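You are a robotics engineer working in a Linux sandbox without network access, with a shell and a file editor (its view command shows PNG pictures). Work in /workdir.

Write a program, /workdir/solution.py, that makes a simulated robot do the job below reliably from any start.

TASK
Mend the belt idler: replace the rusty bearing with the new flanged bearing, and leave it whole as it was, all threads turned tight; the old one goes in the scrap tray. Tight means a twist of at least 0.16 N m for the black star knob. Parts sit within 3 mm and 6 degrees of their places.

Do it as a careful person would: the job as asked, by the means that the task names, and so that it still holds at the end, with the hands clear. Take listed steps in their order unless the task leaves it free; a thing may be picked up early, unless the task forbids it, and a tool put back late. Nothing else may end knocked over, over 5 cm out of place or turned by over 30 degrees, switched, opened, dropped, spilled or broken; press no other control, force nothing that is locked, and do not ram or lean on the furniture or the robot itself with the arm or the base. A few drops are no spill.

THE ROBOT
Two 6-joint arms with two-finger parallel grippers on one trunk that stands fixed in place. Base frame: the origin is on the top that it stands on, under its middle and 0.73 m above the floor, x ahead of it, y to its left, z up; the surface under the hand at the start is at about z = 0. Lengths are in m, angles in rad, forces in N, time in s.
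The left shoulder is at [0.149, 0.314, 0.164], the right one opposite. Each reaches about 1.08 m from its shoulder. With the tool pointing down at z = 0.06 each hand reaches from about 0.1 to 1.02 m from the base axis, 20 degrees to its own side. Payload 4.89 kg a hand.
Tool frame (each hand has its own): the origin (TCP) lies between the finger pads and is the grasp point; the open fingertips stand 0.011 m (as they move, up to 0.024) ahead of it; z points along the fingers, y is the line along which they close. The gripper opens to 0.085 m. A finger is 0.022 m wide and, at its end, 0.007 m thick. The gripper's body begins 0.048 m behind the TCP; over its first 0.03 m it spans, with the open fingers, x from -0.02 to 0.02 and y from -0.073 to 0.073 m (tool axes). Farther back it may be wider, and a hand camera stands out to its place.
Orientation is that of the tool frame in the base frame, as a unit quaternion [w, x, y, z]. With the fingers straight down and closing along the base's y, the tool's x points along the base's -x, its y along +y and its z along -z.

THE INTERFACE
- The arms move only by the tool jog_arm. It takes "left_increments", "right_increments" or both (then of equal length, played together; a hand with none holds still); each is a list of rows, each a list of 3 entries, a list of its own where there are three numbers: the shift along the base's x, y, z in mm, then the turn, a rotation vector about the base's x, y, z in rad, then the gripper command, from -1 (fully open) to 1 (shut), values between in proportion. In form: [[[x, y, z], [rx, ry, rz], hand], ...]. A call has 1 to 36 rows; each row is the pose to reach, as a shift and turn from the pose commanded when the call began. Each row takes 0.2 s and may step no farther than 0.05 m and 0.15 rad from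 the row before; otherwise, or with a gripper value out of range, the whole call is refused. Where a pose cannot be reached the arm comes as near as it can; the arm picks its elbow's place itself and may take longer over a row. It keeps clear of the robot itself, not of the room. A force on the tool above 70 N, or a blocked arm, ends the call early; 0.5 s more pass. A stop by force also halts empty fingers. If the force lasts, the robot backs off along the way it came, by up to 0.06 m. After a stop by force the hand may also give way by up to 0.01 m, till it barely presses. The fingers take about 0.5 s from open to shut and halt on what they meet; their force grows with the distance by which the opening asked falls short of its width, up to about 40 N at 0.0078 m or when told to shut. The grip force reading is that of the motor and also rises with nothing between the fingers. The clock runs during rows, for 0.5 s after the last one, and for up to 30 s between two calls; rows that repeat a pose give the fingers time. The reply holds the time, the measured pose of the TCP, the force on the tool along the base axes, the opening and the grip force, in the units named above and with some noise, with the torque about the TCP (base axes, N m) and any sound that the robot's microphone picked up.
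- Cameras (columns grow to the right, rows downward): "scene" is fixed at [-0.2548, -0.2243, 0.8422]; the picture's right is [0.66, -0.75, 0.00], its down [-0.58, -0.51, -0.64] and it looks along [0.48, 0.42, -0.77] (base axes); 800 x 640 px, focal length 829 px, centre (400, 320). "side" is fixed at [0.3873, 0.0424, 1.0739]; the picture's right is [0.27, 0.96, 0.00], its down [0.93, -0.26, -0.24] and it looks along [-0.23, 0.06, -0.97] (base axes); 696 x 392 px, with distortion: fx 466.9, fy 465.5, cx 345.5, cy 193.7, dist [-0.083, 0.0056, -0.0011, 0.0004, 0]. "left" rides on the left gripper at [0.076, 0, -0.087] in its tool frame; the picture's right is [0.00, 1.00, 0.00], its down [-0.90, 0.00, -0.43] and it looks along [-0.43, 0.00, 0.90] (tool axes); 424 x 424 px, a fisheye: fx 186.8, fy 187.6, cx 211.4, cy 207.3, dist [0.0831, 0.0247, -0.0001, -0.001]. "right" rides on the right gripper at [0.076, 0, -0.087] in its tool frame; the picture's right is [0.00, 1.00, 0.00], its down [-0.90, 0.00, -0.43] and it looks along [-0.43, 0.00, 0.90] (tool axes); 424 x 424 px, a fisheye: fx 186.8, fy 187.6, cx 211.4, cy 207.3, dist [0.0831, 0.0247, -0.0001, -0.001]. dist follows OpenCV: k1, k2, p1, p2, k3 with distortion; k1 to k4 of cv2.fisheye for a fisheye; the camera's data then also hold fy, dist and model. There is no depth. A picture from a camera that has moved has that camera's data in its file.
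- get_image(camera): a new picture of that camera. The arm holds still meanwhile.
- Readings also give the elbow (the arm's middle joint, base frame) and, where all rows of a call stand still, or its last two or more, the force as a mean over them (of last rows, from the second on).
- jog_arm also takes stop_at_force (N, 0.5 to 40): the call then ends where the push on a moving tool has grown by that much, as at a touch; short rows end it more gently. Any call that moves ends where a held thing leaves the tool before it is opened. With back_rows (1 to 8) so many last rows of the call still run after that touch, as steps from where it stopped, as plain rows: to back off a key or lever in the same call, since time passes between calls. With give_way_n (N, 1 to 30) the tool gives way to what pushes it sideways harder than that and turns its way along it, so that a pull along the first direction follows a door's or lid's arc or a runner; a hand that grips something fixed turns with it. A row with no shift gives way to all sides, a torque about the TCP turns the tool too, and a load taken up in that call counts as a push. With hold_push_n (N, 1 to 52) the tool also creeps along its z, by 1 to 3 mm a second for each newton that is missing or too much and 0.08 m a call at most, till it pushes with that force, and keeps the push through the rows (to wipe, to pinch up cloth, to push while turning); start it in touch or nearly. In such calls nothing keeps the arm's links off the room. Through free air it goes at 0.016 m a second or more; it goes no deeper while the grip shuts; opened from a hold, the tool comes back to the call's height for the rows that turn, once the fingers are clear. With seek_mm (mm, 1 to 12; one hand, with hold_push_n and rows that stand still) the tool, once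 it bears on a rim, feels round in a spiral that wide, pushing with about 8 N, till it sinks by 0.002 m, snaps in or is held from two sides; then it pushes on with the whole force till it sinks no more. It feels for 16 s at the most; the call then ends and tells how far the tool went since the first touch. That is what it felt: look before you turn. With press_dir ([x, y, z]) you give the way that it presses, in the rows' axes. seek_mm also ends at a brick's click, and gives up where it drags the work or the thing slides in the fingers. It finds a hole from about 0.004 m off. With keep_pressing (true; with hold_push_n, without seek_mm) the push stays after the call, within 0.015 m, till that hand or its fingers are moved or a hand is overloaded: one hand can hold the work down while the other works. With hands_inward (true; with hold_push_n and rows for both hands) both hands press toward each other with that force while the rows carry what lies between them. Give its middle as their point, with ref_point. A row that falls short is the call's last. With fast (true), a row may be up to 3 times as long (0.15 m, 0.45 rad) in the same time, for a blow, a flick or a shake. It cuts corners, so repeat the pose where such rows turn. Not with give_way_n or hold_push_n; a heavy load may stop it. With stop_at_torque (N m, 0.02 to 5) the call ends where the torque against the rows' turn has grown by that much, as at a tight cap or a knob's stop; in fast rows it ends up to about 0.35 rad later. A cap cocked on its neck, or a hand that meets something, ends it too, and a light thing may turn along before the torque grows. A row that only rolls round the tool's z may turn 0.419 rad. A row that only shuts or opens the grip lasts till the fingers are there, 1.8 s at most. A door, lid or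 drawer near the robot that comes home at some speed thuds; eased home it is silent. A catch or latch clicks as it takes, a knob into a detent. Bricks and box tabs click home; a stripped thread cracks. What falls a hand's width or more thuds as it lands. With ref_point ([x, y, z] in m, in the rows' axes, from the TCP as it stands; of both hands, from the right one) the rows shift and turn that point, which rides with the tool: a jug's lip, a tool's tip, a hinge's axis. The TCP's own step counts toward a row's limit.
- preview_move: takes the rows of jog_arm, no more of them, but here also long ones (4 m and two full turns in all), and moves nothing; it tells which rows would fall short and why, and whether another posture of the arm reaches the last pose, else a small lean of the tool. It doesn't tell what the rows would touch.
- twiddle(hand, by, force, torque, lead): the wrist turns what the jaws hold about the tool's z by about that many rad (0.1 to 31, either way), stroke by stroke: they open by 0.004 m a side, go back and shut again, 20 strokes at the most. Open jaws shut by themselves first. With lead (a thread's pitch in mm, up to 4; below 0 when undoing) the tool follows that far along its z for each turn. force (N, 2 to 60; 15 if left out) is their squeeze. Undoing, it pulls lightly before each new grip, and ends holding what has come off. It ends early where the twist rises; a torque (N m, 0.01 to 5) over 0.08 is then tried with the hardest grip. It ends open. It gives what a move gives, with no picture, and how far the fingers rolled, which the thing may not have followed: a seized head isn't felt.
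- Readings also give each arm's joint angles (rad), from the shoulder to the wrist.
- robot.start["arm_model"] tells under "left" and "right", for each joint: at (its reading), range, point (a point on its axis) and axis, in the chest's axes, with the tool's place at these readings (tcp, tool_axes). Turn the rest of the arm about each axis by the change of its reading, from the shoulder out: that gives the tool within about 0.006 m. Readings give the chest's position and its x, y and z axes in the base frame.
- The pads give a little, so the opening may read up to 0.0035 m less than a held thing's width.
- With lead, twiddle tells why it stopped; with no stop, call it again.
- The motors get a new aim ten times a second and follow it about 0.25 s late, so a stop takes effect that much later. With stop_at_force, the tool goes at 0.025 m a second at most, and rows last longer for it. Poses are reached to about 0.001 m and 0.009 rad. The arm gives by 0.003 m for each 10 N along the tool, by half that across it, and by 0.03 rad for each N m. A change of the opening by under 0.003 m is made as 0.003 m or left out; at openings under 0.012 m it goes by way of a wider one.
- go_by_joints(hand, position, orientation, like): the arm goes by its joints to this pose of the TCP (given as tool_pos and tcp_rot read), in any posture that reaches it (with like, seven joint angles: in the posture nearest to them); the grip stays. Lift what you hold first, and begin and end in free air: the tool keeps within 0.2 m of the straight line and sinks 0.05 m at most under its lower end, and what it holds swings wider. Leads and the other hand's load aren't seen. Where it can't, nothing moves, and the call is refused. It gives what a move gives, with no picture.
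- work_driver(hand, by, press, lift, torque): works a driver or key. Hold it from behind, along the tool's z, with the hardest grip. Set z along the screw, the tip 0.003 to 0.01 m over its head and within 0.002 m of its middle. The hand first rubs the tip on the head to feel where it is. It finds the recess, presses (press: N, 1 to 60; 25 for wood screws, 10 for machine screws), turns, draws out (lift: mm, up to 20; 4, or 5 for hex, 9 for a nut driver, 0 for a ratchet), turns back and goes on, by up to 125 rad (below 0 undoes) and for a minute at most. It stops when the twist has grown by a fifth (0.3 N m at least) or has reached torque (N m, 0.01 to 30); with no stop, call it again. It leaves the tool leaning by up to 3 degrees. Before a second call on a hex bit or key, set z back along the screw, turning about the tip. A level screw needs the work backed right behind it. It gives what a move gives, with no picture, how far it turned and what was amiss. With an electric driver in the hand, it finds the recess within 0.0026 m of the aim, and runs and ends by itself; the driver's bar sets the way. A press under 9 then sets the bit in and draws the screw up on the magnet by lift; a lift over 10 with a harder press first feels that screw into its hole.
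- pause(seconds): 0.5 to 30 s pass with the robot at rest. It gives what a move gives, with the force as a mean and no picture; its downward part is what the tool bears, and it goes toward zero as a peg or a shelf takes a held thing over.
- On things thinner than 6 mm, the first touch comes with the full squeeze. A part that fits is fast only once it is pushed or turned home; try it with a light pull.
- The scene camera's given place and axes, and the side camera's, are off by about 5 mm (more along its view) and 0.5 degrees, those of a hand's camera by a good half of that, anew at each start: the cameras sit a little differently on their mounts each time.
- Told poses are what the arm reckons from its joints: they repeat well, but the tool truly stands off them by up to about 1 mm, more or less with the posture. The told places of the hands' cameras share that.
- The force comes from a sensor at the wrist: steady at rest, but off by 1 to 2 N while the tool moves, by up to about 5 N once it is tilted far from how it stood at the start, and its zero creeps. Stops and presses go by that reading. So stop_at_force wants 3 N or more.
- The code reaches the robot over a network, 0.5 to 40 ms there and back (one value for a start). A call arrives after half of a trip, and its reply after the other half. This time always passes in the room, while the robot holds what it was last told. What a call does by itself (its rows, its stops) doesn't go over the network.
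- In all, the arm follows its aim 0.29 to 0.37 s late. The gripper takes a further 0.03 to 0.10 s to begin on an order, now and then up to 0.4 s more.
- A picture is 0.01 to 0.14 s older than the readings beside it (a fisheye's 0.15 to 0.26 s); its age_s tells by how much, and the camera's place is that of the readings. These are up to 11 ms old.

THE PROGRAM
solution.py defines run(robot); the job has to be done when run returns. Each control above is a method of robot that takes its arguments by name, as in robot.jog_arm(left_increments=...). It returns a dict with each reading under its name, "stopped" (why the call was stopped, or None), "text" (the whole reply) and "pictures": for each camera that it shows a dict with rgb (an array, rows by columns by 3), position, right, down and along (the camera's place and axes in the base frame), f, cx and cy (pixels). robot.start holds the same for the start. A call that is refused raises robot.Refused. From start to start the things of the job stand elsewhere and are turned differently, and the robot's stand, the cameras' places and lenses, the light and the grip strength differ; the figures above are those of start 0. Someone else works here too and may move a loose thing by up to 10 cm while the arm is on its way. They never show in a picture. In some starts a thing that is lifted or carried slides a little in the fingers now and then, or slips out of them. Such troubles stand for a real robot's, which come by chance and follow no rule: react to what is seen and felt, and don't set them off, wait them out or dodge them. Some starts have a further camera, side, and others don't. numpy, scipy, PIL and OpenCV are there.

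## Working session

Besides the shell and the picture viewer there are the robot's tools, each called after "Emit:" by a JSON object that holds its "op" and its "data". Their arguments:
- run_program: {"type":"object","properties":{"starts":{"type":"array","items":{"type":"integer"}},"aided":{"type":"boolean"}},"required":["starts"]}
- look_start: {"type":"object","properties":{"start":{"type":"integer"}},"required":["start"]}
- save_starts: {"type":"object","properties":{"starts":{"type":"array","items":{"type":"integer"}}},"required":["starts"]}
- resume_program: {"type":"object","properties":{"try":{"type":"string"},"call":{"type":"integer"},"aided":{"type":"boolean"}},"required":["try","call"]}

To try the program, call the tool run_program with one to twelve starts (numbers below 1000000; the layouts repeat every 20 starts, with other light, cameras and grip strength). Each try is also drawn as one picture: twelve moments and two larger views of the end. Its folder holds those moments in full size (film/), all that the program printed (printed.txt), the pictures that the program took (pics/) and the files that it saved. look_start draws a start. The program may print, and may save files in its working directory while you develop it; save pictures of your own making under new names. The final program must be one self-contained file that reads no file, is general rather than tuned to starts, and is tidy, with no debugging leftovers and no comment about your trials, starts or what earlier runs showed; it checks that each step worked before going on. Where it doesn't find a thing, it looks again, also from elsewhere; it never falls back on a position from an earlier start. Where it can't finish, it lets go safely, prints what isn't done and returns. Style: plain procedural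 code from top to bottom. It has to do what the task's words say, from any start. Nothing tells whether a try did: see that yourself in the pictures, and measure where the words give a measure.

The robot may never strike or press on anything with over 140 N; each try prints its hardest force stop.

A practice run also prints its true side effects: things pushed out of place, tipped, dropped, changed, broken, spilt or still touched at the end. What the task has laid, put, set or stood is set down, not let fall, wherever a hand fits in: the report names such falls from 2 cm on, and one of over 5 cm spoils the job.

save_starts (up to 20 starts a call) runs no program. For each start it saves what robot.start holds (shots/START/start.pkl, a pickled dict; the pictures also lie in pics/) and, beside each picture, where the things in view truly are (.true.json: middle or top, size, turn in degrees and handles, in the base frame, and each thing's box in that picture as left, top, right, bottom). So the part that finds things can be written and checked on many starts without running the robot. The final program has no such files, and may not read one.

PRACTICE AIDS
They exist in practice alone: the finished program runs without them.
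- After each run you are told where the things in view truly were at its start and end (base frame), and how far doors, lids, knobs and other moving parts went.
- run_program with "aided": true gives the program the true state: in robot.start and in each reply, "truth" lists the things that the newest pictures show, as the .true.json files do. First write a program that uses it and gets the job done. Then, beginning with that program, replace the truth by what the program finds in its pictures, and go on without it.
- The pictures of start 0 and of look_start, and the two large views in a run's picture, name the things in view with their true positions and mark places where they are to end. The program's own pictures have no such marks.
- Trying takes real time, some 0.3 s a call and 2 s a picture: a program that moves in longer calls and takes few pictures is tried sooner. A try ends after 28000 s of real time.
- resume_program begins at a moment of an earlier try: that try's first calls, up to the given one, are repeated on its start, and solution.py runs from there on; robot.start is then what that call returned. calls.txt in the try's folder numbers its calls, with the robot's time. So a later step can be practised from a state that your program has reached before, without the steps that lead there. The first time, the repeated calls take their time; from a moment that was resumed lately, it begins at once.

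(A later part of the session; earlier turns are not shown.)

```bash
''','''    batch = 24 if np.linalg.norm((poses[-1] - poses[0])[3:]) > 2.8 else 36
''')
s=s.replace('''def set_jaws(''','''def feel_to(cell, pose, step=0.005, force=6):
    """Take the hand slowly to a pose; tell whether it got there without touching anything."""
    return move(cell, pose, step, stop_at_force=force)


def push(cell, force, shifts, turns):
    """Push straight down with a force while the hand makes these level shifts and turns."""
    rows = [[(1000 * shift).tolist(), [0, 0, float(turn)], cell.grip] for shift, turn in zip(shifts, turns)]
    cell.reading = cell.robot.jog_arm(right_increments=rows, hold_push_n=force, press_dir=[0, 0, -1])


def set_jaws(''')
s+='''def route(cell, pose):
    """The corners of a way to a pose: up, across at a height that clears all things, and down."""
    here = hand_pose(cell)
    corners = []
    if distance(pose, here) > 0.015 or np.linalg.norm((pose - here)[3:]) > 0.05:
        for top in (TRAVEL, 0.27, 0.34):
            corners = [at_height(here, max(here[2], top)), at_height(pose, max(pose[2], top))]
            if cell.axle is None or min(room(cell, step, JAWS) for step in between(*corners, 0.02, 0.2)) > 0.015:
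                break
    if pose[2] < LOW and (corners or here[2] > LOW):
        corners.append(at_height(pose, LOW))
    return corners + [pose]


def reachable(cell, pose):
    """Whether the arm can take the route to a pose, with some reach to spare round it."""
    corners = [hand_pose(cell), *route(cell, pose)]
    poses = [step for start, end in zip(corners, corners[1:]) for step in between(start, end, 0.2, 0.7)]
    poses += [pose + [*(0.008 * level(turn) - 0.006 * UP), 0, 0] for turn in np.arange(4) * PI / 2]
    return "fall short" not in cell.robot.preview_move(right_increments=rows_for(cell, poses))["text"]


def travel(cell, pose):
    """Take the route to a pose, feeling the way where it runs low."""
    for corner in route(cell, np.array(pose, float)):
        go = feel_to if corner[2] < LOW else move
        if np.abs(corner - hand_pose(cell)).max() > 0.002 and not go(cell, corner):
            note(cell, "held up"); print(cell.reading["text"].splitlines()[-1])  # DEV
            raise Setback("the hand was held up on its way")


def choose(cell, poses, gaps, skip=(), gains=0.0):
    """The index of the reachable pose with the most gain and room and the least turn, or None."""
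    rooms = np.array([room(cell, pose, gap, skip) for pose, gap in zip(poses, np.broadcast_to(gaps, len(poses)))])
    turns = abs(np.array(poses)[:, 3] - hand_pose(cell)[3])
    for index in np.argsort(0.002 * turns - np.minimum(rooms, 0.025) - gains * (rooms > 0)):
        if rooms[index] > -0.004 and reachable(cell, poses[index]):
            print("  choose", np.round(poses[index], 3).tolist(), round(rooms[index], 3))  # DEV
            return index
    return None


def views_of(cell, point, yaws, heights):
    """Slanting views of a point from several sides, each from the lowest height that has room."""
    views = []
    for yaw in yaws if hand_pose(cell)[3] < np.mean(yaws) else yaws[::-1]:
        for z in heights:
            pose = np.array([*(point - 0.025 * level(yaw))[:2], z, yaw, 0.0])
            if room(cell, pose, JAWS) > 0.012 and reachable(cell, pose):
                travel(cell, pose)
                views.append(look(cell))
                break
    return views

'''
open('/workdir/parts/d_move.py','w').write(s)
E
cat > parts/e_job.py <<'E'

# ---------------------------------------------------------------- finding the things

def survey(cell, shift):
    """Views of the whole table from three sides, taken from a shifted stand."""
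    views = []
    for pose in SURVEY:
        travel(cell, np.add(pose, [*shift, 0, 0, 0]))
        views.append(look(cell))
    return views


def find_things(cell):
    """Find the idler, the tray, the new bearing and the leaflet that stands behind them."""
    for shift in SURVEY_SHIFTS:
        views = survey(cell, shift)
        tray, leaflet = find_tray(views), find_leaflet(views)
        idler, new = find_standing(views, IDLER), find_standing(views, NEW)
        print("survey", *[show(place) for place in (tray, leaflet, idler, new)])  # DEV
        if tray.score > 0.5 and min(idler.score, new.score) > 0.28:
            axle = idler.middle * [1, 1, 0]
            cell.axle = make_place(axle, plate_heading(views, axle))
            cell.tray, cell.leaflet = tray, leaflet if leaflet.score > 0.3 else None
            cell.places[NEW.name] = new
            return
    raise GiveUp("the idler, the tray or the new bearing cannot be found")


def seat_of(cell, part):
    """Where the middle of a part belongs on the axle."""
    return cell.axle.middle + part.seat * UP


def measure_axle(cell):
    """Look at the knob's hole from all round, to learn the axle's place and the camera's true seat."""
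    views, holes = [], []
    for raised in (0.0, 0.015):
        for yaw, z in ((-PI / 2, 0.22), (0, 0.17), (PI / 2, 0.22), (PI, 0.17), (PI, 0.22), (PI / 2, 0.17)):
            pose = np.array([*cell.axle.middle[:2], z + raised, yaw, 0.0])
            if reachable(cell, pose):
                travel(cell, pose)
                view = look(cell)
                hole = fit_upright(view, HOLE, seat_of(cell, HOLE), 0.012)
                print("hole", show(hole))  # DEV
                if hole.score > 0.4:
                    views.append(view)
                    holes.append(hole.middle)
        if len(views) >= 4:
            mount, axle, misfit = solve_mount(views, holes)
            print("mount", np.round(1000 * mount, 2), axle, misfit, "plate", cell.axle.turn)  # DEV
            if misfit < 1.2:
                cell.mount, cell.axle.middle = mount, np.array([*axle, 0.0])
                cell.places.update({part.name: make_place(seat_of(cell, part)) for part in STRIP})
                return
    raise GiveUp("the axle cannot be measured")


def inspect(cell, part, point):
    """The place of a part that seems to lie at a point, as seen close up from all round, or None."""
    views = views_of(cell, point, [-PI / 2, 0.0, PI / 2, PI], [0.09, 0.13, TRAVEL])
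    places = find_lying(cell, views, part, point, 0.02) if views else []
    print("  inspect", len(views), *[show(place) for place in places])  # DEV
    return places[0] if places and places[0].score > 0.3 else None


def search(cell, part):
    """The place of a part that has gone astray: look nearby, on the axle, then all over the table."""
    move(cell, at_height(hand_pose(cell), TRAVEL))
    set_jaws(cell, JAWS)
    stands = [np.array([x, y, 0.0]) for x in (0.08, 0.28, 0.48) for y in (-0.4, -0.2, 0.0, 0.2, 0.4)]
    for stand in [cell.last_seen] + sorted(stands, key=lambda point: distance(point, cell.last_seen)):
        views = views_of(cell, stand, [-PI / 2, PI / 2], [TRAVEL, 0.3])
        guesses = find_lying(cell, views, part, stand, 0.12) if views else []
        print("  stand", np.round(stand, 2), len(views), *[show(place) for place in guesses[:4]])  # DEV
        for _ in range(2):
            if guesses and guesses[0].score > 0.2:
                place = inspect(cell, part, guesses[0].middle)
                if place:
                    return place
                guesses = [guess for guess in guesses if distance(guess.middle, guesses[0].middle) > 0.02]
        if distance(cell.last_seen, cell.axle.middle) < 0.05 and not any(on_axle(cell, at) for at in cell.ruled_out):
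            place = fit_on_axle(look_at_axle(cell), part, cell.axle.middle)
            print("  on axle?", show(place))  # DEV
            return place if place.score > 0.35 else make_place(seat_of(cell, part))
    raise GiveUp(f"the {part.name} cannot be found")


def look_at_axle(cell):
    """A view of the axle from just over its tip."""
    poses = [np.array([*cell.axle.middle[:2], 0.175, yaw, 0.0]) for yaw in (hand_pose(cell)[3], *YAWS)]
    index = choose(cell, poses, JAWS, [IDLER.name])
    if index is None:
        raise GiveUp("the axle cannot be reached")
    travel(cell, poses[index])
    return look(cell)


# ---------------------------------------------------------------- taking hold of a part

def make_hold(offset, lean, width, tilt=0.0, exact=False):
    """How the hand holds a part: the TCP's offset from its middle at yaw 0, the hand's lean, the
    gap and the part's tilt; exact if that is known well enough to thread the part on the axle."""
    return SimpleNamespace(offset=np.array(offset), lean=lean, width=width, tilt=tilt, exact=exact)


def pose_on(hold, middle, yaw):
    """The hand pose in which a part that is held so has its middle there."""
    return np.array([*(middle + Rotation.from_euler("Z", yaw).apply(hold.offset)), yaw, hold.lean])


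def choose_pose(cell, part, hold, middle, yaws=YAWS):
    """The best hand pose for a part that is held so with its middle there, or None."""
    poses = [pose_on(hold, middle, yaw) for yaw in yaws]
    skip = [part.name, IDLER.name] if on_axle(cell, middle) else [part.name]
    index = choose(cell, poses, hold.width + PLAY, skip)
    return None if index is None else poses[index]


def yaws_for(part, place):
    """The yaws at which the fingers lie flat on a part that stands on one of its faces."""
    if not part.lobes:
        return YAWS
    return [yaw for yaw in place.turn + PI / 6 + np.arange(-4, 6) * PI / 3 if YAWS[0] < yaw < YAWS[-1]]


def approach_standing(cell, part):
    """Come over an upright part and sight it; give the pose and hold for its usual grip, or None."""
    threaded = on_axle(cell, cell.places[part.name].middle)
    hold = make_hold([0.004 * part.lean / LEAN, 0, part.hold], part.lean, part.width, exact=not threaded)
    for _ in range(4):
        place = cell.places[part.name]
        pose = choose_pose(cell, part, hold, place.middle, yaws_for(part, place))
        if pose is None:
            return None
        travel(cell, at_height(pose, TRAVEL if distance(pose, hand_pose(cell)) > 0.015 else hand_pose(cell)[2]))
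        set_jaws(cell, part.span + PLAY * (1.5 if threaded else 1))
        travel(cell, at_height(pose, max(pose[2] + 0.04, 0.16 * threaded)))
        seen = fit_upright(look(cell), part, place.middle, 0.002 if threaded else 0.012)
        print("  see", part.name, np.round(1000 * (seen.middle - place.middle), 1), round(seen.turn, 2), round(seen.score, 2))  # DEV
        if threaded:
            seen.middle = place.middle
        elif seen.score < 0.3:
            lose(cell, part, place.middle, "is not where it was")
        cell.places[part.name] = seen
        askew = abs((seen.turn - pose[3]) % (PI / 3) - PI / 6) if part.lobes else 0.0
        if distance(seen.middle, place.middle) < 0.004 and askew < 0.1:
            return pose_on(hold, seen.middle, pose[3]), hold
    lose(cell, part, place.middle, "does not stay in one place")


def ways_to_grip(part, place):
    """The grips on a part as it lies: the pose, the gap, and a swing of the lean that rights it."""
    waist = place.middle + Rotation.from_euler("ZY", [place.turn, place.tilt]).apply(part.waist * UP)
    floor = place.middle[2] - rest_height(part, place.tilt)
    flat = not 0 < place.tilt < PI
    swing = 0.0 if part is RUSTY else min(place.tilt, PI / 2)
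    for yaw in yaws_for(part, place) if flat else (place.turn + 2.4) % (PI / 2) - 2.4 + np.arange(4) * PI / 2:
        along = 1 if flat else round(np.cos(yaw - place.turn))
        if along == 0 and place.tilt != PI / 2:
            continue
        width = part.width if along else part.height
        swings = {0.0, -along * swing, along * swing if flat or len(part.solids) == 1 else 0.0}
        for lean in (-0.5, -0.25, 0.0, 0.3, 0.6, 1.05):
            pose = np.array([*(waist if along else place.middle), yaw, lean])
            pose[:3] -= attitude(pose).apply((finger_reach(width) - 0.008) * UP)
            pose[2] = max(pose[2], floor + 0.0025 + finger_reach(width) * np.cos(lean) + 0.011 * abs(np.sin(lean)))
            yield from ((pose, width, change) for change in swings if -0.55 < lean + change < 1.1)


def approach_lying(cell, part):
    """Come over a part that lies badly; give a grip pose and the hold that will set it down better."""
    place = cell.places[part.name]
    poses, widths, swings = zip(*ways_to_grip(part, place))
    gains = np.abs(swings) - 0.01 * abs(np.array(poses)[:, 4])
    index = choose(cell, poses, np.add(widths, PLAY), [part.name], gains)
    if index is None:
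        raise GiveUp(f"the {part.name} cannot be reached")
    pose, width, swing = poses[index], widths[index], swings[index]
    print("  regrip", show(place), "swing", round(swing, 2), "width", width)  # DEV
    travel(cell, at_height(pose, TRAVEL))
    set_jaws(cell, width + PLAY + part.span - part.width)
    travel(cell, at_height(pose, pose[2] + 0.04))
    offset = Rotation.from_euler("zy", [-pose[3], swing]).apply(pose[:3] - place.middle)
    return pose, make_hold(offset, pose[4] + swing, width, place.tilt - abs(swing))


def lose(cell, part, point, how):
    """Note that a part's place is no longer known, and where it last was."""
    cell.places.pop(part.name, None)
    cell.hold, cell.last_seen = None, np.array([point[0], point[1], 0.0])
    raise Setback(f"the {part.name} {how}")


def check_hold(cell, part):
    """Make sure that the held part is still between the fingers, and as it was gripped."""
    gap = cell.reading["right_finger_gap"]
    if gap < 0.74 * cell.hold.width:
        set_jaws(cell, cell.hold.width + PLAY)
        lose(cell, part, hand_pose(cell), "has slipped out of the fingers")
    if gap < cell.hold.width - 0.004:
        cell.hold.exact = False


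def unscrew_knob(cell):
    """Turn the knob until it is off its thread and in the fingers."""
    for _ in range(7):
        cell.reading = cell.robot.twiddle(hand="right", by=-31, force=30, lead=-PITCH)
        note(cell, "unscrew")  # DEV
        if "come off" in (cell.reading["stopped"] or ""):
            return
    set_jaws(cell, KNOB.span + PLAY)
    lose(cell, KNOB, cell.axle.middle, "has not come off in the fingers")


def eased(cell, z):
    """The hand's pose at another height, shifted a little the way that the axle pushes it."""
    pose = at_height(hand_pose(cell), z)
    pose[:2] += np.clip(0.0001 * np.array(cell.reading["right_contact_force"][:2]), -0.0006, 0.0006)
    return pose


def draw_off(cell, part):
    """Draw the held part up off the axle, easing it sideways wherever it binds."""
    for _ in range(8):
        free = feel_to(cell, eased(cell, AXLE_TIP + 0.008 + part.height / 2 + cell.hold.offset[2]), force=10)
        note(cell, "drawn")  # DEV
        check_hold(cell, part)
        if free:
            return
    let_go(cell, part)
    lose(cell, part, cell.axle.middle, "binds on the axle")


def take(cell, part):
    """Grip a part, wherever it is and however it lies, and lift it clear."""
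    if part.name not in cell.places:
        cell.places[part.name] = search(cell, part)
    place = cell.places[part.name]
    threaded = on_axle(cell, place.middle)
    standing = threaded or place.tilt == 0 and not may_be_propped(cell, part, place)
    pose, hold = standing and approach_standing(cell, part) or approach_lying(cell, part)
    if not feel_to(cell, pose):
        note(cell, "touched")  # DEV
        if hand_pose(cell)[2] > pose[2] + 0.005:
            lose(cell, part, place.middle, "is not free to be gripped")
        move(cell, at_height(pose, hand_pose(cell)[2] + 0.002))
    set_jaws(cell, 0.0)
    note(cell, "grip " + part.name)  # DEV
    gap = cell.reading["right_finger_gap"]
    if not -0.004 < gap - hold.width < 0.007:
        if gap < 0.74 * hold.width:
            cell.ruled_out += [place.middle] * (place.score < 0.45)
        set_jaws(cell, hold.width + PLAY)
        lose(cell, part, place.middle, "is not between the fingers")
    del cell.places[part.name]
    cell.hold, cell.ruled_out = hold, []
    if threaded:
        if part is KNOB:
            unscrew_knob(cell)
        draw_off(cell, part)
    move(cell, at_height(hand_pose(cell), TRAVEL), 0.015)
    note(cell, "lifted")  # DEV
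    check_hold(cell, part)


# ---------------------------------------------------------------- setting a part down

def let_go(cell, part):
    """Open the fingers and rise to where the part can be seen."""
    set_jaws(cell, cell.hold.width + PLAY + part.span - part.width)
    cell.hold = None
    pose = hand_pose(cell)
    move(cell, at_height(pose, max(pose[2] + 0.04, 0.175 * on_axle(cell, pose))), 0.015)


def set_down(cell, part, pose, middle):
    """Lower the held part until it rests with its middle there, let it go and see how it lies."""
    hold = cell.hold
    travel(cell, at_height(pose, pose[2] + 0.02))
    touched = not feel_to(cell, at_height(pose, pose[2] - 0.012), step=0.002, force=4)
    note(cell, f"set {part.name} {1000 * (hand_pose(cell)[2] - pose[2]):.1f}")  # DEV
    check_hold(cell, part)
    if not touched or "out of reach" in cell.reading["text"]:
        raise Setback(f"the {part.name} does not come to rest")
    let_go(cell, part)
    cell.last_seen = middle
    place = fit_upright(look(cell), part, middle, 0.012)
    print("  stands", np.round(1000 * (place.middle - middle), 1), round(place.score, 2))  # DEV
    if hold.tilt != 0 or hold.lean != part.lean or place.score < 0.35:
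        move(cell, at_height(pose, LOW))
        set_jaws(cell, JAWS)
        place = inspect(cell, part, middle) or search(cell, part)
    cell.places[part.name] = place


def put_aside(cell, part):
    """Set the held part down on the table near the idler, where there is room round it."""
    spots = TABLE[::10, ::10].reshape(-1, 3)
    gaps = np.minimum.reduce([clearance(cell, spots), -tray_margin(cell, spots), distance(spots, ARM_BASE) - 0.26,
                              *(distance(spots, at) - radius - 0.08 for at, radius in ROBOT_FEET),
                              *(distance(spots, at) - 0.03 for at in cell.tried), spots[:, 0] - 0.02])
    wanted = 0.06 if cell.hold.lean == part.lean and cell.hold.tilt == 0 else 0.11
    merits = np.minimum(gaps - part.span / 2, wanted) - 0.06 * distance(spots, cell.axle.middle)
    for _ in range(10):
        middle = spots[merits.argmax()] + rest_height(part, cell.hold.tilt) * UP
        pose = choose_pose(cell, part, cell.hold, middle)
        if pose is not None:
            cell.tried.append(middle)
            set_down(cell, part, pose, middle)
            cell.tried.pop()
            return
        merits[distance(spots, middle) < 0.06] = -1
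    raise GiveUp(f"there is no room for the {part.name}")


def find_tray_again(cell):
    """Find the tray after it has been moved."""
    tray = find_tray(views_of(cell, cell.tray.middle, [-PI / 2, PI / 2], [0.28]) or [look(cell)])
    for shift in SURVEY_SHIFTS:
        print("tray again", show(tray))  # DEV
        if tray.score > 0.5:
            return tray
        tray = find_tray(survey(cell, shift))
    raise GiveUp("the tray cannot be found")


def put_in_tray(cell, part):
    """Set the held part down in the tray, which is sighted anew on the way down."""
    middle = cell.tray.middle + (TRAY_FLOOR + rest_height(part, cell.hold.tilt)) * UP
    pose = choose_pose(cell, part, cell.hold, middle)
    if pose is None:
        raise GiveUp("the tray cannot be reached")
    travel(cell, at_height(pose, 0.09))
    tray = find_tray([look(cell)])
    print("tray", show(tray))  # DEV
    if tray.score < 0.3 or distance(tray.middle, middle) > 0.015:
        cell.tray = find_tray_again(cell)
        raise Setback("the tray is not where it was")
    set_down(cell, part, pose, middle)
    tray = find_tray([look(cell)])
    print("tray after", show(tray))  # DEV
    if tray.score < 0.3 or distance(tray.middle, middle) > 0.015:
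        cell.tray = find_tray_again(cell)
    if tray_margin(cell, cell.places[part.name].middle) < 0.015:
        raise Setback(f"the {part.name} is not in the tray")


# ---------------------------------------------------------------- putting a part on the axle

def over_axle(cell, part, yaws):
    """Bring the held part over the axle's tip; give the hand pose in which it will be seated."""
    pose = choose_pose(cell, part, cell.hold, seat_of(cell, part), yaws)
    if pose is None:
        raise GiveUp("the axle cannot be reached")
    travel(cell, at_height(pose, AXLE_TIP + 0.018 + part.height / 2 + part.hold))
    note(cell, "over axle")  # DEV
    look(cell)  # DEV
    check_hold(cell, part)
    return pose


def check_seat(cell, part, slack):
    """Let go of a part on the axle and see that it sits no more than slack over its seat."""
    felt = hand_pose(cell)[2] - part.hold - part.seat
    let_go(cell, part)
    place = fit_on_axle(look_at_axle(cell), part, cell.axle.middle)
    print("  seat", part.name, "felt", round(1000 * felt, 1), "seen", round(1000 * (place.middle[2] - part.seat), 1), round(place.score, 2))  # DEV
    seen = place.middle[2] - part.seat if place.score > 0.2 else felt
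    if min(seen, felt) > slack:
        lose(cell, part, cell.axle.middle, "does not sit on its seat")


def slide_on(cell, part):
    """Slide the held part down the axle to its seat, twisting it wherever it catches."""
    pose = over_axle(cell, part, YAWS)
    target, caught = at_height(pose, pose[2] - 0.004), []
    while len(caught) < 6:
        feel_to(cell, target)
        note(cell, f"slid {1000 * (hand_pose(cell)[2] - pose[2]):.1f}")  # DEV
        check_hold(cell, part)
        caught.append(hand_pose(cell)[2] - pose[2])
        if caught[-1] < 0.0015 or len(caught) > 2 and caught[-3] - caught[-1] < 0.001:
            break
        phase = np.arange(1, 25) * PI / 6
        circle = 0.0012 * len(caught[-2:]) * np.sin(phase / 4)[:, None] * level(phase)
        push(cell, 6, circle, 0.25 * np.sin(phase / 2))
        target = eased(cell, target[2])
    if caught[-1] > 0.02:
        draw_off(cell, part)
        cell.hold.exact = False
        raise Setback(f"the {part.name} does not go on the axle")
    check_seat(cell, part, 0.003)


def screw_on(cell, part):
    """Start the knob on its thread, run it down and tighten it."""
    pose = over_axle(cell, part, [PI / 2, PI / 4, 3 * PI / 4])
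    for attempt in range(3):
        feel_to(cell, pose, step=0.002, force=4)
        note(cell, "on tip")  # DEV
        check_hold(cell, part)
        phase = np.arange(1, 13) * PI / 6
        push(cell, 4, 0.001 * attempt * np.sin(phase / 2)[:, None] * level(2 * phase), -0.38 * phase)
        note(cell, "started")  # DEV
        started = hand_pose(cell)
        caught = not feel_to(cell, at_height(started, started[2] + 0.005), step=0.001, force=5)
        note(cell, "pulled")  # DEV
        check_hold(cell, part)
        if caught:
            break
        travel(cell, at_height(pose, started[2] + 0.012))
    else:
        cell.hold.exact = False
        raise Setback("the knob does not find its thread")
    move(cell, started)
    for _ in range(7):
        cell.reading = cell.robot.twiddle(hand="right", by=31, force=30, lead=PITCH, torque=TIGHT)
        note(cell, "screw")  # DEV
        if "torque asked" in (cell.reading["stopped"] or ""):
            return check_seat(cell, part, 0.0015)
    let_go(cell, part)
    lose(cell, part, cell.axle.middle, "does not get tight")


# ---------------------------------------------------------------- the job

def bring(cell, part, put):
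    """Take a part and put it in its place, going on from where things are after each setback."""
    for _ in range(14):
        try:
            if cell.hold is None:
                take(cell, part)
            check_hold(cell, part)
            if cell.hold.exact or put in (put_aside, put_in_tray):
                return put(cell, part)
            put_aside(cell, part)
        except Setback as setback:
            print(f"Setback: {setback}; trying again.")
            note(cell, "setback"); look(cell)  # DEV
    raise GiveUp(f"the {part.name} cannot be brought to its place")


def withdraw(cell, part):
    """Set down whatever is held, and take the hand up and away from the work."""
    try:
        if cell.hold is not None:
            check_hold(cell, part)
            put_aside(cell, part)
    except (GiveUp, Setback):
        if cell.hold is not None:
            feel_to(cell, at_height(hand_pose(cell), 0.01), force=4)
            let_go(cell, part)
    move(cell, at_height(hand_pose(cell), 0.33))
    look(cell)  # DEV


def show(place):  # DEV
    return f"[{place.middle[0]:.3f} {place.middle[1]:.3f} {place.middle[2]:.3f} u{place.turn:.2f} t{np.degrees(place.tilt):.0f} s{place.score:.2f}]"  # DEV


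def note(cell, tag):  # DEV
    r = cell.reading  # DEV
    print(f"{tag} #{getattr(cell.robot, 'n', '')} t{r['t']:.0f}", np.round(hand_pose(cell) * [1000, 1000, 1000, 1, 1], 2).tolist(), "F", r["right_contact_force"], "gap", r["right_finger_gap"], (r["stopped"] or "")[:17] + (r["stopped"] or "")[31:60])  # DEV


def run(robot):
    cell = SimpleNamespace(robot=robot, reading=robot.start, grip=-1.0, white=None, mount=np.zeros(6),
                           axle=None, tray=None, leaflet=None, places={}, hold=None, last_seen=None,
                           ruled_out=[], tried=[])
    steps = [(part, put_aside, f"take off the {part.name}") for part in STRIP[:-1]]
    steps += [(RUSTY, put_in_tray, "put the rusty bearing in the scrap tray")]
    steps += [(part, slide_on, f"fit the {part.name}") for part in BUILD[:-1]]
    steps += [(KNOB, screw_on, "screw the star knob tight")]
    part = None
    try:
        park_left_arm(cell)
        move(cell, at_height(hand_pose(cell), 0.36))
        find_things(cell)
        measure_axle(cell)
        while steps:
            part, put, _ = steps[0]
            bring(cell, part, put)
            steps.pop(0)
        print("The idler is mended, and the rusty bearing is in the scrap tray.")
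    except (GiveUp, Setback, robot.Refused) as trouble:
        print(f"Not finished: {trouble}. Still to do: {'; '.join(words for _, _, words in steps)}.")
    withdraw(cell, part)
E
./build.sh; cat > tmp/t2.py <<'E'
import sys,time;sys.path.insert(0,'/workdir/tmp');sys.path.insert(0,'/workdir')
from logs import *
from cam import truth
from prog import *
from multiprocessing import Pool
def one(s):
    cv2.setNumThreads(1)
    P=pics(log(f'01?_start{s}')); T=truth(s%20); white=white_of(P[2][1])
    V=[make_view(p,white) for n,p,e in P[1:4]]; o=f'{s}'; t0=time.time()
    for part,nm in((NEW,'new'),(IDLER,'idler drum')):
        c=find_standing(V,part); o+=f" {distance(c.middle,T[nm]['centre'])*1000:.0f}:{c.score:.2f}"
    return o+f" plate {np.degrees(plate_heading(V,c.middle*[1,1,0])):.0f} t{time.time()-t0:.0f};"
if __name__=='__main__':
    print(*Pool(2).map(one,range(20,40)))
    P=pics(log('014_start42')); V=[make_view(p,white_of(P[1][1])) for n,p,e in P[4:10]]
    H=[fit_upright(v,HOLE,np.array([.235,.115,HOLE.seat]),.012) for v in V]; print([show(h) for h in H],solve_mount(V,[h.middle for h in H]))
E
export OMP_NUM_THREADS=1 OPENBLAS_NUM_THREADS=1; time python tmp/t2.py; grep mount runs/014_start42/dev.txt
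```

```text
1053 final.py
20 6:0.66 5:0.52 plate 92 t12; 21 4:0.55 4:0.47 plate 90 t10; 22 1:0.62 1:0.50 plate 90 t12; 23 0:0.66 1:0.57 plate 90 t12; 24 3:0.63 3:0.52 plate 90 t11; 25 1:0.40 1:0.44 plate 90 t12; 26 1:0.60 1:0.51 plate 90 t12; 27 4:0.48 5:0.41 plate 90 t12; 28 2:0.62 1:0.46 plate 90 t12; 29 1:0.71 3:0.54 plate 92 t12; 30 1:0.70 1:0.48 plate 90 t12; 31 3:0.65 5:0.43 plate 90 t12; 32 1:0.50 1:0.44 plate 90 t12; 33 3:0.54 1:0.49 plate 90 t12; 34 2:0.55 3:0.43 plate 90 t13; 35 5:0.59 3:0.35 plate 90 t12; 36 2:0.52 1:0.46 plate 90 t12; 37 3:0.67 1:0.52 plate 90 t12; 38 2:0.72 4:0.53 plate 90 t12; 39 1:0.48 3:0.52 plate 88 t12;
['[0.235 0.116 0.143 u0.00 t0 s0.79]', '[0.235 0.114 0.143 u0.00 t0 s0.81]', '[0.237 0.115 0.143 u0.00 t0 s0.77]', '[0.237 0.116 0.143 u0.00 t0 s0.73]', '[0.236 0.116 0.143 u0.00 t0 s0.73]', '[0.237 0.114 0.143 u0.00 t0 s0.72]'] (array([ 0.00126518,  0.00064091, -0.00178775,  0.00081969, -0.00012082,
       -0.00032825]), array([0.2358948 , 0.11527929]), np.float64(0.12807825777071002))
mount [ 1.38  0.68 -2.32  1.23 -0.62 -0.58] [0.23590223 0.11529791] 0.1313795797434807
real	2m13.554s
user	4m0.558s
sys	0m0.539s
```

```bash
cd /workdir && ls && cat build.sh && cat parts/a_head.py parts/b_see.py
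```

```text
__pycache__
build.sh
dev_solution.py
devlib.py
final.py
old1
parts
pics
prog.py
runs
shots
solution.py
start0
tmp
wrap.py
#!/bin/bash
# dev build: prog.py with DEV lines; final.py without
cd /workdir; cat parts/[a-z]_*.py > prog.py; grep -v '# DEV$' prog.py | cat -s > /dev/null
python - <<'P'
import re
s=''.join(l for l in open('/workdir/prog.py') if not l.rstrip().endswith('# DEV'))
s=re.sub(r'\n{4,}','\n\n\n',s)
s=re.sub(r'([^\n])\n\n(# -----)',r'\1\n\n\n\2',s)
open('/workdir/final.py','w').write(s)
P
python -c "import prog, final" && (python -m pyflakes final.py 2>/dev/null; wc -l final.py)
"""Mend the belt idler: strip the axle, scrap the rusty bearing, build it up again with the new one.

The right arm does the work and sees with its own camera; the left arm stands aside.
A hand pose is (x, y, z, yaw, lean): the fingers point down, turned by yaw about the vertical and
leant so that the camera comes over them. A part's place is its middle, the heading (turn) towards
which its axis is tipped, and how far it is tipped (tilt). Lengths are in m, angles in rad.
"""
from types import SimpleNamespace

import cv2
import numpy as np
from scipy.optimize import least_squares
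from scipy.spatial.transform import Rotation

PI = np.pi
UP = np.array([0.0, 0.0, 1.0])
AXLE_TIP = 0.130        # height of the axle's threaded end
PITCH = 1.25            # mm, of the knob's thread
TIGHT = 0.35            # N m, well over the 0.16 asked for
LEAN = 0.52             # lets the palm pass the axle on the way to the lowest seat
TRAVEL = 0.20           # hand height at which a carried part clears the idler
LOW = 0.11              # below this height the hand sinks only by feel
JAWS = 0.085            # the fingers' widest opening
PLAY = 0.016            # how much wider than a part the fingers open round it
PLATE = 0.022           # height of the plate that bears the axle
ARM_BASE = np.array([0.06, -0.42, 0.0])
ROBOT_FEET = [((0.0, 0.0), 0.05), ((0.06, -0.42), 0.08), ((0.06, 0.42), 0.08)]
TRAY = (0.150, 0.120, 0.030)
TRAY_FLOOR = 0.004
LEAFLET = (0.160, 0.420, 0.265)     # how far its face leans back, its width and its height
YAWS = np.arange(-7, 15) * PI / 12
SURVEY = [(0.33, 0.0, 0.36, 0.0, 0.0), (0.24, -0.02, 0.33, PI / 2, 0.0), (0.24, 0.02, 0.33, -PI / 2, 0.0)]
SURVEY_SHIFTS = [(0.0, 0.0), (0.08, -0.12), (0.02, 0.12)]
CELL = 0.002
TABLE = np.dstack([*np.meshgrid(CELL * np.arange(-60, 320), CELL * np.arange(-260, 220)),
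                   np.zeros((480, 380))])


def make_part(name, solids, rings, bands, tilts=(0,), seat=0.0, hold=0.0, lean=0.0, lobes=0.0):
    """A turned part, measured up from its foot. solids: (radius, low, high) of its cylinders;
    rings: radii of the edges on its faces; bands: (colour, radius, height) of its tell-tale colours;
    tilts: those in degrees at which it can rest; seat: height of its foot on the axle;
    hold, lean: height of the TCP and lean of the hand that grips it; lobes: depth of a star's six."""
    height = solids[-1][2]
    solids = np.array(solids) - [0, height / 2, height / 2]
    radius, low, high = max(solids, key=lambda solid: solid[0])
    return SimpleNamespace(
        name=name, solids=solids, rings=rings, height=height, width=2 * radius, span=2 * (radius + lobes),
        bands=[(colour, reach, z - height / 2) for colour, reach, z in bands], tilts=np.radians(tilts),
        seat=seat + height / 2, hold=hold - height / 2, waist=(low + high) / 2, lean=lean, lobes=lobes)


HUB_UP = [(0.021, 0.0, 0.010), (0.0158, 0.010, 0.020)]
HUB_DOWN = [(0.0158, 0.0, 0.010), (0.021, 0.010, 0.020)]
SEAL = [0.0068, 0.0096, 0.0133]
ORANGE = [("warm", 0.0115, 0.0), ("warm", 0.0115, 0.020)]
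KNOB = make_part("star knob", [(0.0085, 0.0, 0.009), (0.015, 0.009, 0.023)], [0.004],
                 [("warm", 0.0062, 0.0), ("warm", 0.0085, 0.004), ("black", 0.002, 0.023)],
                 (0, 55, 90, 180), seat=0.1205, hold=0.029, lobes=0.0017)
COLLAR = make_part("thrust collar", [(0.0144, 0.0, 0.012)], [0.0066],
                   [("blue", 0.0105, 0.0), ("blue", 0.0144, 0.006), ("blue", 0.0105, 0.012)],
                   (0, 90), seat=0.108, hold=0.026)
UPPER = make_part("upper bearing", HUB_DOWN, SEAL, ORANGE, (0, 55, 90, 180), seat=0.088, hold=0.0335)
DRUM = make_part("drum", [(0.028, 0.0, 0.050)], [0.0168],
                 [("grey", 0.023, 0.0), ("grey", 0.028, 0.025), ("grey", 0.023, 0.050)],
                 (0, 90), seat=0.048, hold=0.044)
SPACER = make_part("spacer", [(0.009, 0.0, 0.030)], [0.0065],
                   [("warm", 0.008, 0.0), ("warm", 0.009, 0.015), ("warm", 0.008, 0.030)],
                   (0, 90), seat=0.058, hold=0.032)
RUSTY = make_part("rusty bearing", HUB_UP, SEAL,
                  [("warm", 0.017, 0.0), ("warm", 0.021, 0.005), ("warm", 0.0145, 0.020)],
                  (0, 90, 125, 180), seat=0.038, hold=0.0255, lean=LEAN)
NEW = make_part("new bearing", HUB_UP, SEAL, ORANGE, (0, 90, 125, 180), seat=0.038, hold=0.0262, lean=LEAN)
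HOLE = make_part("knob's hole", [(0.004, 0.0, 0.0001)], [], [("black", 0.002, 0.0001)], seat=0.1434)
IDLER = make_part("idler", [(0.028, 0.048, 0.098), (0.021, 0.098, 0.108), (0.0144, 0.108, 0.120),
                            (0.0155, 0.1295, 0.1435)], [0.004], [("black", 0.002, 0.1435)])
STRIP = (KNOB, COLLAR, UPPER, DRUM, SPACER, RUSTY)
BUILD = (NEW, SPACER, DRUM, UPPER, COLLAR, KNOB)
PARTS = {part.name: part for part in STRIP + BUILD}


class Setback(Exception):
    """A step went wrong in a way that another try may mend."""


class GiveUp(Exception):
    """The job cannot be carried further."""

# ---------------------------------------------------------------- pictures

def project(view, points):
    """Pixels of base-frame points in a fisheye view."""
    x, y, z = np.tensordot(view.axes, points - view.eye, (1, -1))
    off_axis = np.hypot(x, y) + 1e-9
    angle = np.arctan2(off_axis, z)
    power = angle * angle
    k1, k2, k3, k4 = view.dist
    scale = angle * (1 + power * (k1 + power * (k2 + power * (k3 + power * k4)))) / off_axis
    return np.stack([view.cx + view.fx * x * scale, view.cy + view.fy * y * scale], -1)


def sample(layer, pixels):
    """Values of a picture layer at the given pixels; zero outside it."""
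    pixels = pixels.astype(np.float32)
    return cv2.remap(layer, pixels[..., 0], pixels[..., 1], cv2.INTER_LINEAR)


def mounted(view, mount):
    """The view with the camera shifted and turned on its mount, in its own axes."""
    moved = SimpleNamespace(**vars(view))
    moved.eye = view.eye + mount[:3] @ view.axes
    moved.axes = Rotation.from_rotvec(mount[3:]).as_matrix().T @ view.axes
    return moved


def middle_of(layer):
    """The stretch of a picture ahead of the fingers, which the table mostly fills."""
    rows, columns = layer.shape[:2]
    return layer[rows // 8:rows // 2, columns // 4:3 * columns // 4]


def make_view(picture, white):
    """A picture made ready for matching: colour layers and a double-angle edge field."""
    rgb = cv2.GaussianBlur(picture["rgb"].astype(np.float32) / white, (0, 0), 0.6)
    fine = cv2.resize(rgb, None, fx=2, fy=2, interpolation=cv2.INTER_CUBIC)
    slope = cv2.Sobel(fine, cv2.CV_32F, 1, 0) + 1j * cv2.Sobel(fine, cv2.CV_32F, 0, 1)
    edge = (slope ** 2).sum(axis=2)
    strength = np.sqrt(np.abs(edge))
    edge /= strength * (strength + 4 * np.median(strength)) + 1e-6
    red, green, blue = cv2.split(rgb)
    warm = (red - blue) / (red + blue + 20)
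    table = np.median(middle_of(green))
    scarlet = (warm > 0.2) & (green - blue < 0.18 * (red - blue))
    tints = {"warm": np.clip(warm / 0.2, 0, 1) * (green - blue > 0.18 * (red - blue)),
             "red": np.where(scarlet, 1, -1 * (green > 0.6 * table)),
             "white": np.where(np.minimum(red, blue) > 1.4 * table, 1, -1 * (green > 0.6 * table)),
             "blue": np.clip(-warm / 0.3, 0, 1),
             "grey": np.clip(1.5 - np.abs(warm) / 0.1, 0, 1),
             "black": np.clip(2.5 - 2.5 * green / (cv2.blur(green, (15, 15)) + 2), 0, 1)}
    return SimpleNamespace(
        eye=np.array(picture["position"]),
        axes=np.array([picture["right"], picture["down"], picture["along"]]),
        fx=picture["f"], fy=picture["fy"], cx=picture["cx"], cy=picture["cy"],
        dist=[float(k) for k in picture["dist"]],
        edges=np.dstack([edge.real, edge.imag]).astype(np.float32),
        tints={name: layer.astype(np.float32) for name, layer in tints.items()})


def softened(view):
    """The view with its edges spread out, for a search in wide steps."""
    soft = SimpleNamespace(**vars(view))
    soft.edges = cv2.GaussianBlur(view.edges, (0, 0), 2.0)
    return soft


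def white_of(picture):
    """The camera's colour cast, taken from the grey table."""
    rgb = middle_of(picture["rgb"]).reshape(-1, 3) + 1.0
    return np.median(rgb / rgb.mean(axis=1, keepdims=True), axis=0).astype(np.float32)


# ---------------------------------------------------------------- matching a part to pictures

def level(turn):
    """The level unit vectors with these headings."""
    return np.stack([np.cos(turn), np.sin(turn), np.zeros_like(turn, float)], -1)


def square(half, step):
    """A level grid of shifts round the origin."""
    side = np.arange(-half, half + step / 2, step)
    x, y = np.meshgrid(side, side)
    return np.stack([x.ravel(), y.ravel(), np.zeros(x.size)], -1)


def make_place(middle, turn=0.0, tilt=0.0, score=0.0):
    """Where and how a thing lies, and how well the pictures bear that out."""
    return SimpleNamespace(middle=np.array(middle, float), turn=float(turn), tilt=float(tilt), score=float(score))


def rest_height(part, tilt):
    """How far a part's middle is over its lowest point."""
    return max(radius * abs(np.sin(tilt)) - z * np.cos(tilt) for radius, *ends in part.solids for z in ends)


def in_sight(part, points, sight):
    """Which points of a part are not hidden by the part itself from this direction."""
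    seen = np.ones(len(points), bool)
    nearest = -points[:, :2] @ sight[:2] / (sight[:2] @ sight[:2] + 1e-9)
    for radius, low, high in part.solids:
        enter, leave = np.sort((np.array([[low], [high]]) - points[:, 2]) / (sight[2] + 1e-9), axis=0)
        way = np.clip(nearest, np.maximum(enter, 0.001), leave)
        miss = np.linalg.norm(points[:, :2] + way[:, None] * sight[:2], axis=1)
        seen &= (leave < 0.001) | (miss > radius - 0.0003)
    return seen


def outline(part, sight):
    """Points on the edges of a part that are seen from this direction, and their tangents."""
    points, tangents = [], []
    circles = [(radius, np.sign(sight[2]) * part.height / 2) for radius in part.rings if abs(sight[2]) > 0.3]
    circles += [(radius, z) for radius, *ends in part.solids for z in ends]
    for radius, z in circles:
        angle = np.linspace(0, 2 * PI, int(16 + 1000 * radius), endpoint=False) + [[0.0], [0.01]]
        reach = radius - part.lobes * (2 * radius == part.width) * np.cos(6 * angle)
        rim = reach[..., None] * level(angle) + z * UP
        points.append(rim[0])
        tangents.append(rim[1] - rim[0])
    across = level(np.arctan2(sight[1], sight[0]) + PI / 2)
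    for radius, low, high in part.solids:
        for z in np.linspace(low, high, int((high - low) * np.hypot(*sight[:2]) / 0.003) + 2)[1:-1]:
            points.append([z * UP + radius * across, z * UP - radius * across])
            tangents.append([UP, UP])
    points, tangents = np.vstack(points), np.vstack(tangents)
    seen = in_sight(part, points, sight)
    return points[seen], tangents[seen] / np.linalg.norm(tangents[seen], axis=1, keepdims=True)


def edge_fit(view, middles, points, tangents):
    """How well the picture's edges follow an outline that is set on each of some nearby middles."""
    middle = middles.mean(axis=0)
    run = project(view, middle + points + 0.001 * tangents) - project(view, middle + points)
    slant = 2 * np.arctan2(run[:, 1], run[:, 0])
    edges = sample(view.edges, 2 * project(view, middles[:, None] + points) + 0.5)
    return -(edges[..., 0] @ np.cos(slant) + edges[..., 1] @ np.sin(slant)) / len(points)


def match(view, part, middles, turn=0.0, tilt=0.0):
    """How well the picture shows the part's edges and colours at each of some nearby middles."""
    axes = Rotation.from_euler("ZY", [turn, tilt]).as_matrix().T
    sight = axes @ (view.eye - middles.mean(axis=0))
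    sight /= np.linalg.norm(sight)
    points, tangents = outline(part, sight)
    spokes = level(np.arange(12) * PI / 6)
    tinted, shown = 0.0, 1e-9
    for colour, radius, z in part.bands:
        band = radius * spokes + z * UP
        facing = np.sign(z) * sight[2] if 2 * abs(z) > part.height - 1e-6 else spokes @ sight
        weights = np.maximum(facing, 0) ** 2 * in_sight(part, band, sight)
        tinted += sample(view.tints[colour], project(view, middles[:, None] + band @ axes)) @ weights
        shown += weights.sum()
    lacking = min(shown / 3, 1) * np.maximum(1 - tinted / shown / 0.7, 0)
    return edge_fit(view, middles, points @ axes, tangents @ axes) * (1 - 0.7 * lacking)


def best_of(views, part, middles, turns, tilt=0.0):
    """The place among these middles and turns that the views bear out best."""
    places = []
    for turn in turns:
        scores = np.mean([match(view, part, middles, turn, tilt) for view in views], axis=0)
        places.append(make_place(middles[scores.argmax()], turn, tilt, scores.max()))
    return max(places, key=lambda place: place.score)


def fit_upright(view, part, middle, half):
    """The best place for a standing part within half of the middle given."""
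    spread = np.linspace(-1, 1, 5) if part.lobes else np.zeros(1)
    rough = best_of([view], part, middle + square(half, 0.0008), 0.42 * spread)
    return best_of([view], part, rough.middle + square(0.001, 0.000125), rough.turn + 0.1 * spread)


def fit_on_axle(view, part, axle):
    """The best place for a part that is threaded on the axle."""
    middles = axle + np.outer(np.arange(part.seat - 0.003, AXLE_TIP + part.height / 2, 0.00025), UP)
    return best_of([view], part, middles, np.arange(12) * PI / 36 if part.lobes else [0.0])


def solve_mount(views, holes):
    """The camera's true seat on its mount and the axle's place, from the knob's hole as seen
    from several sides; also the worst misfit in pixels."""
    pixels = [project(view, hole) for view, hole in zip(views, holes)]

    def misfit(guess):
        hole = np.array([guess[6], guess[7], holes[0][2]])
        errors = [project(mounted(view, guess[:6]), hole) - pixel for view, pixel in zip(views, pixels)]
        return np.concatenate([np.ravel(errors) / 0.3, guess[:3] / 0.003, guess[3:6] / 0.005])

    start = np.concatenate([np.full(6, 1e-3), np.mean(holes, axis=0)[:2]])
    best = least_squares(misfit, start, loss="soft_l1", f_scale=2.0, x_scale=0.001, jac="3-point")
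    return best.x[:6], best.x[6:], 0.3 * np.abs(best.fun[:-6]).max()
```

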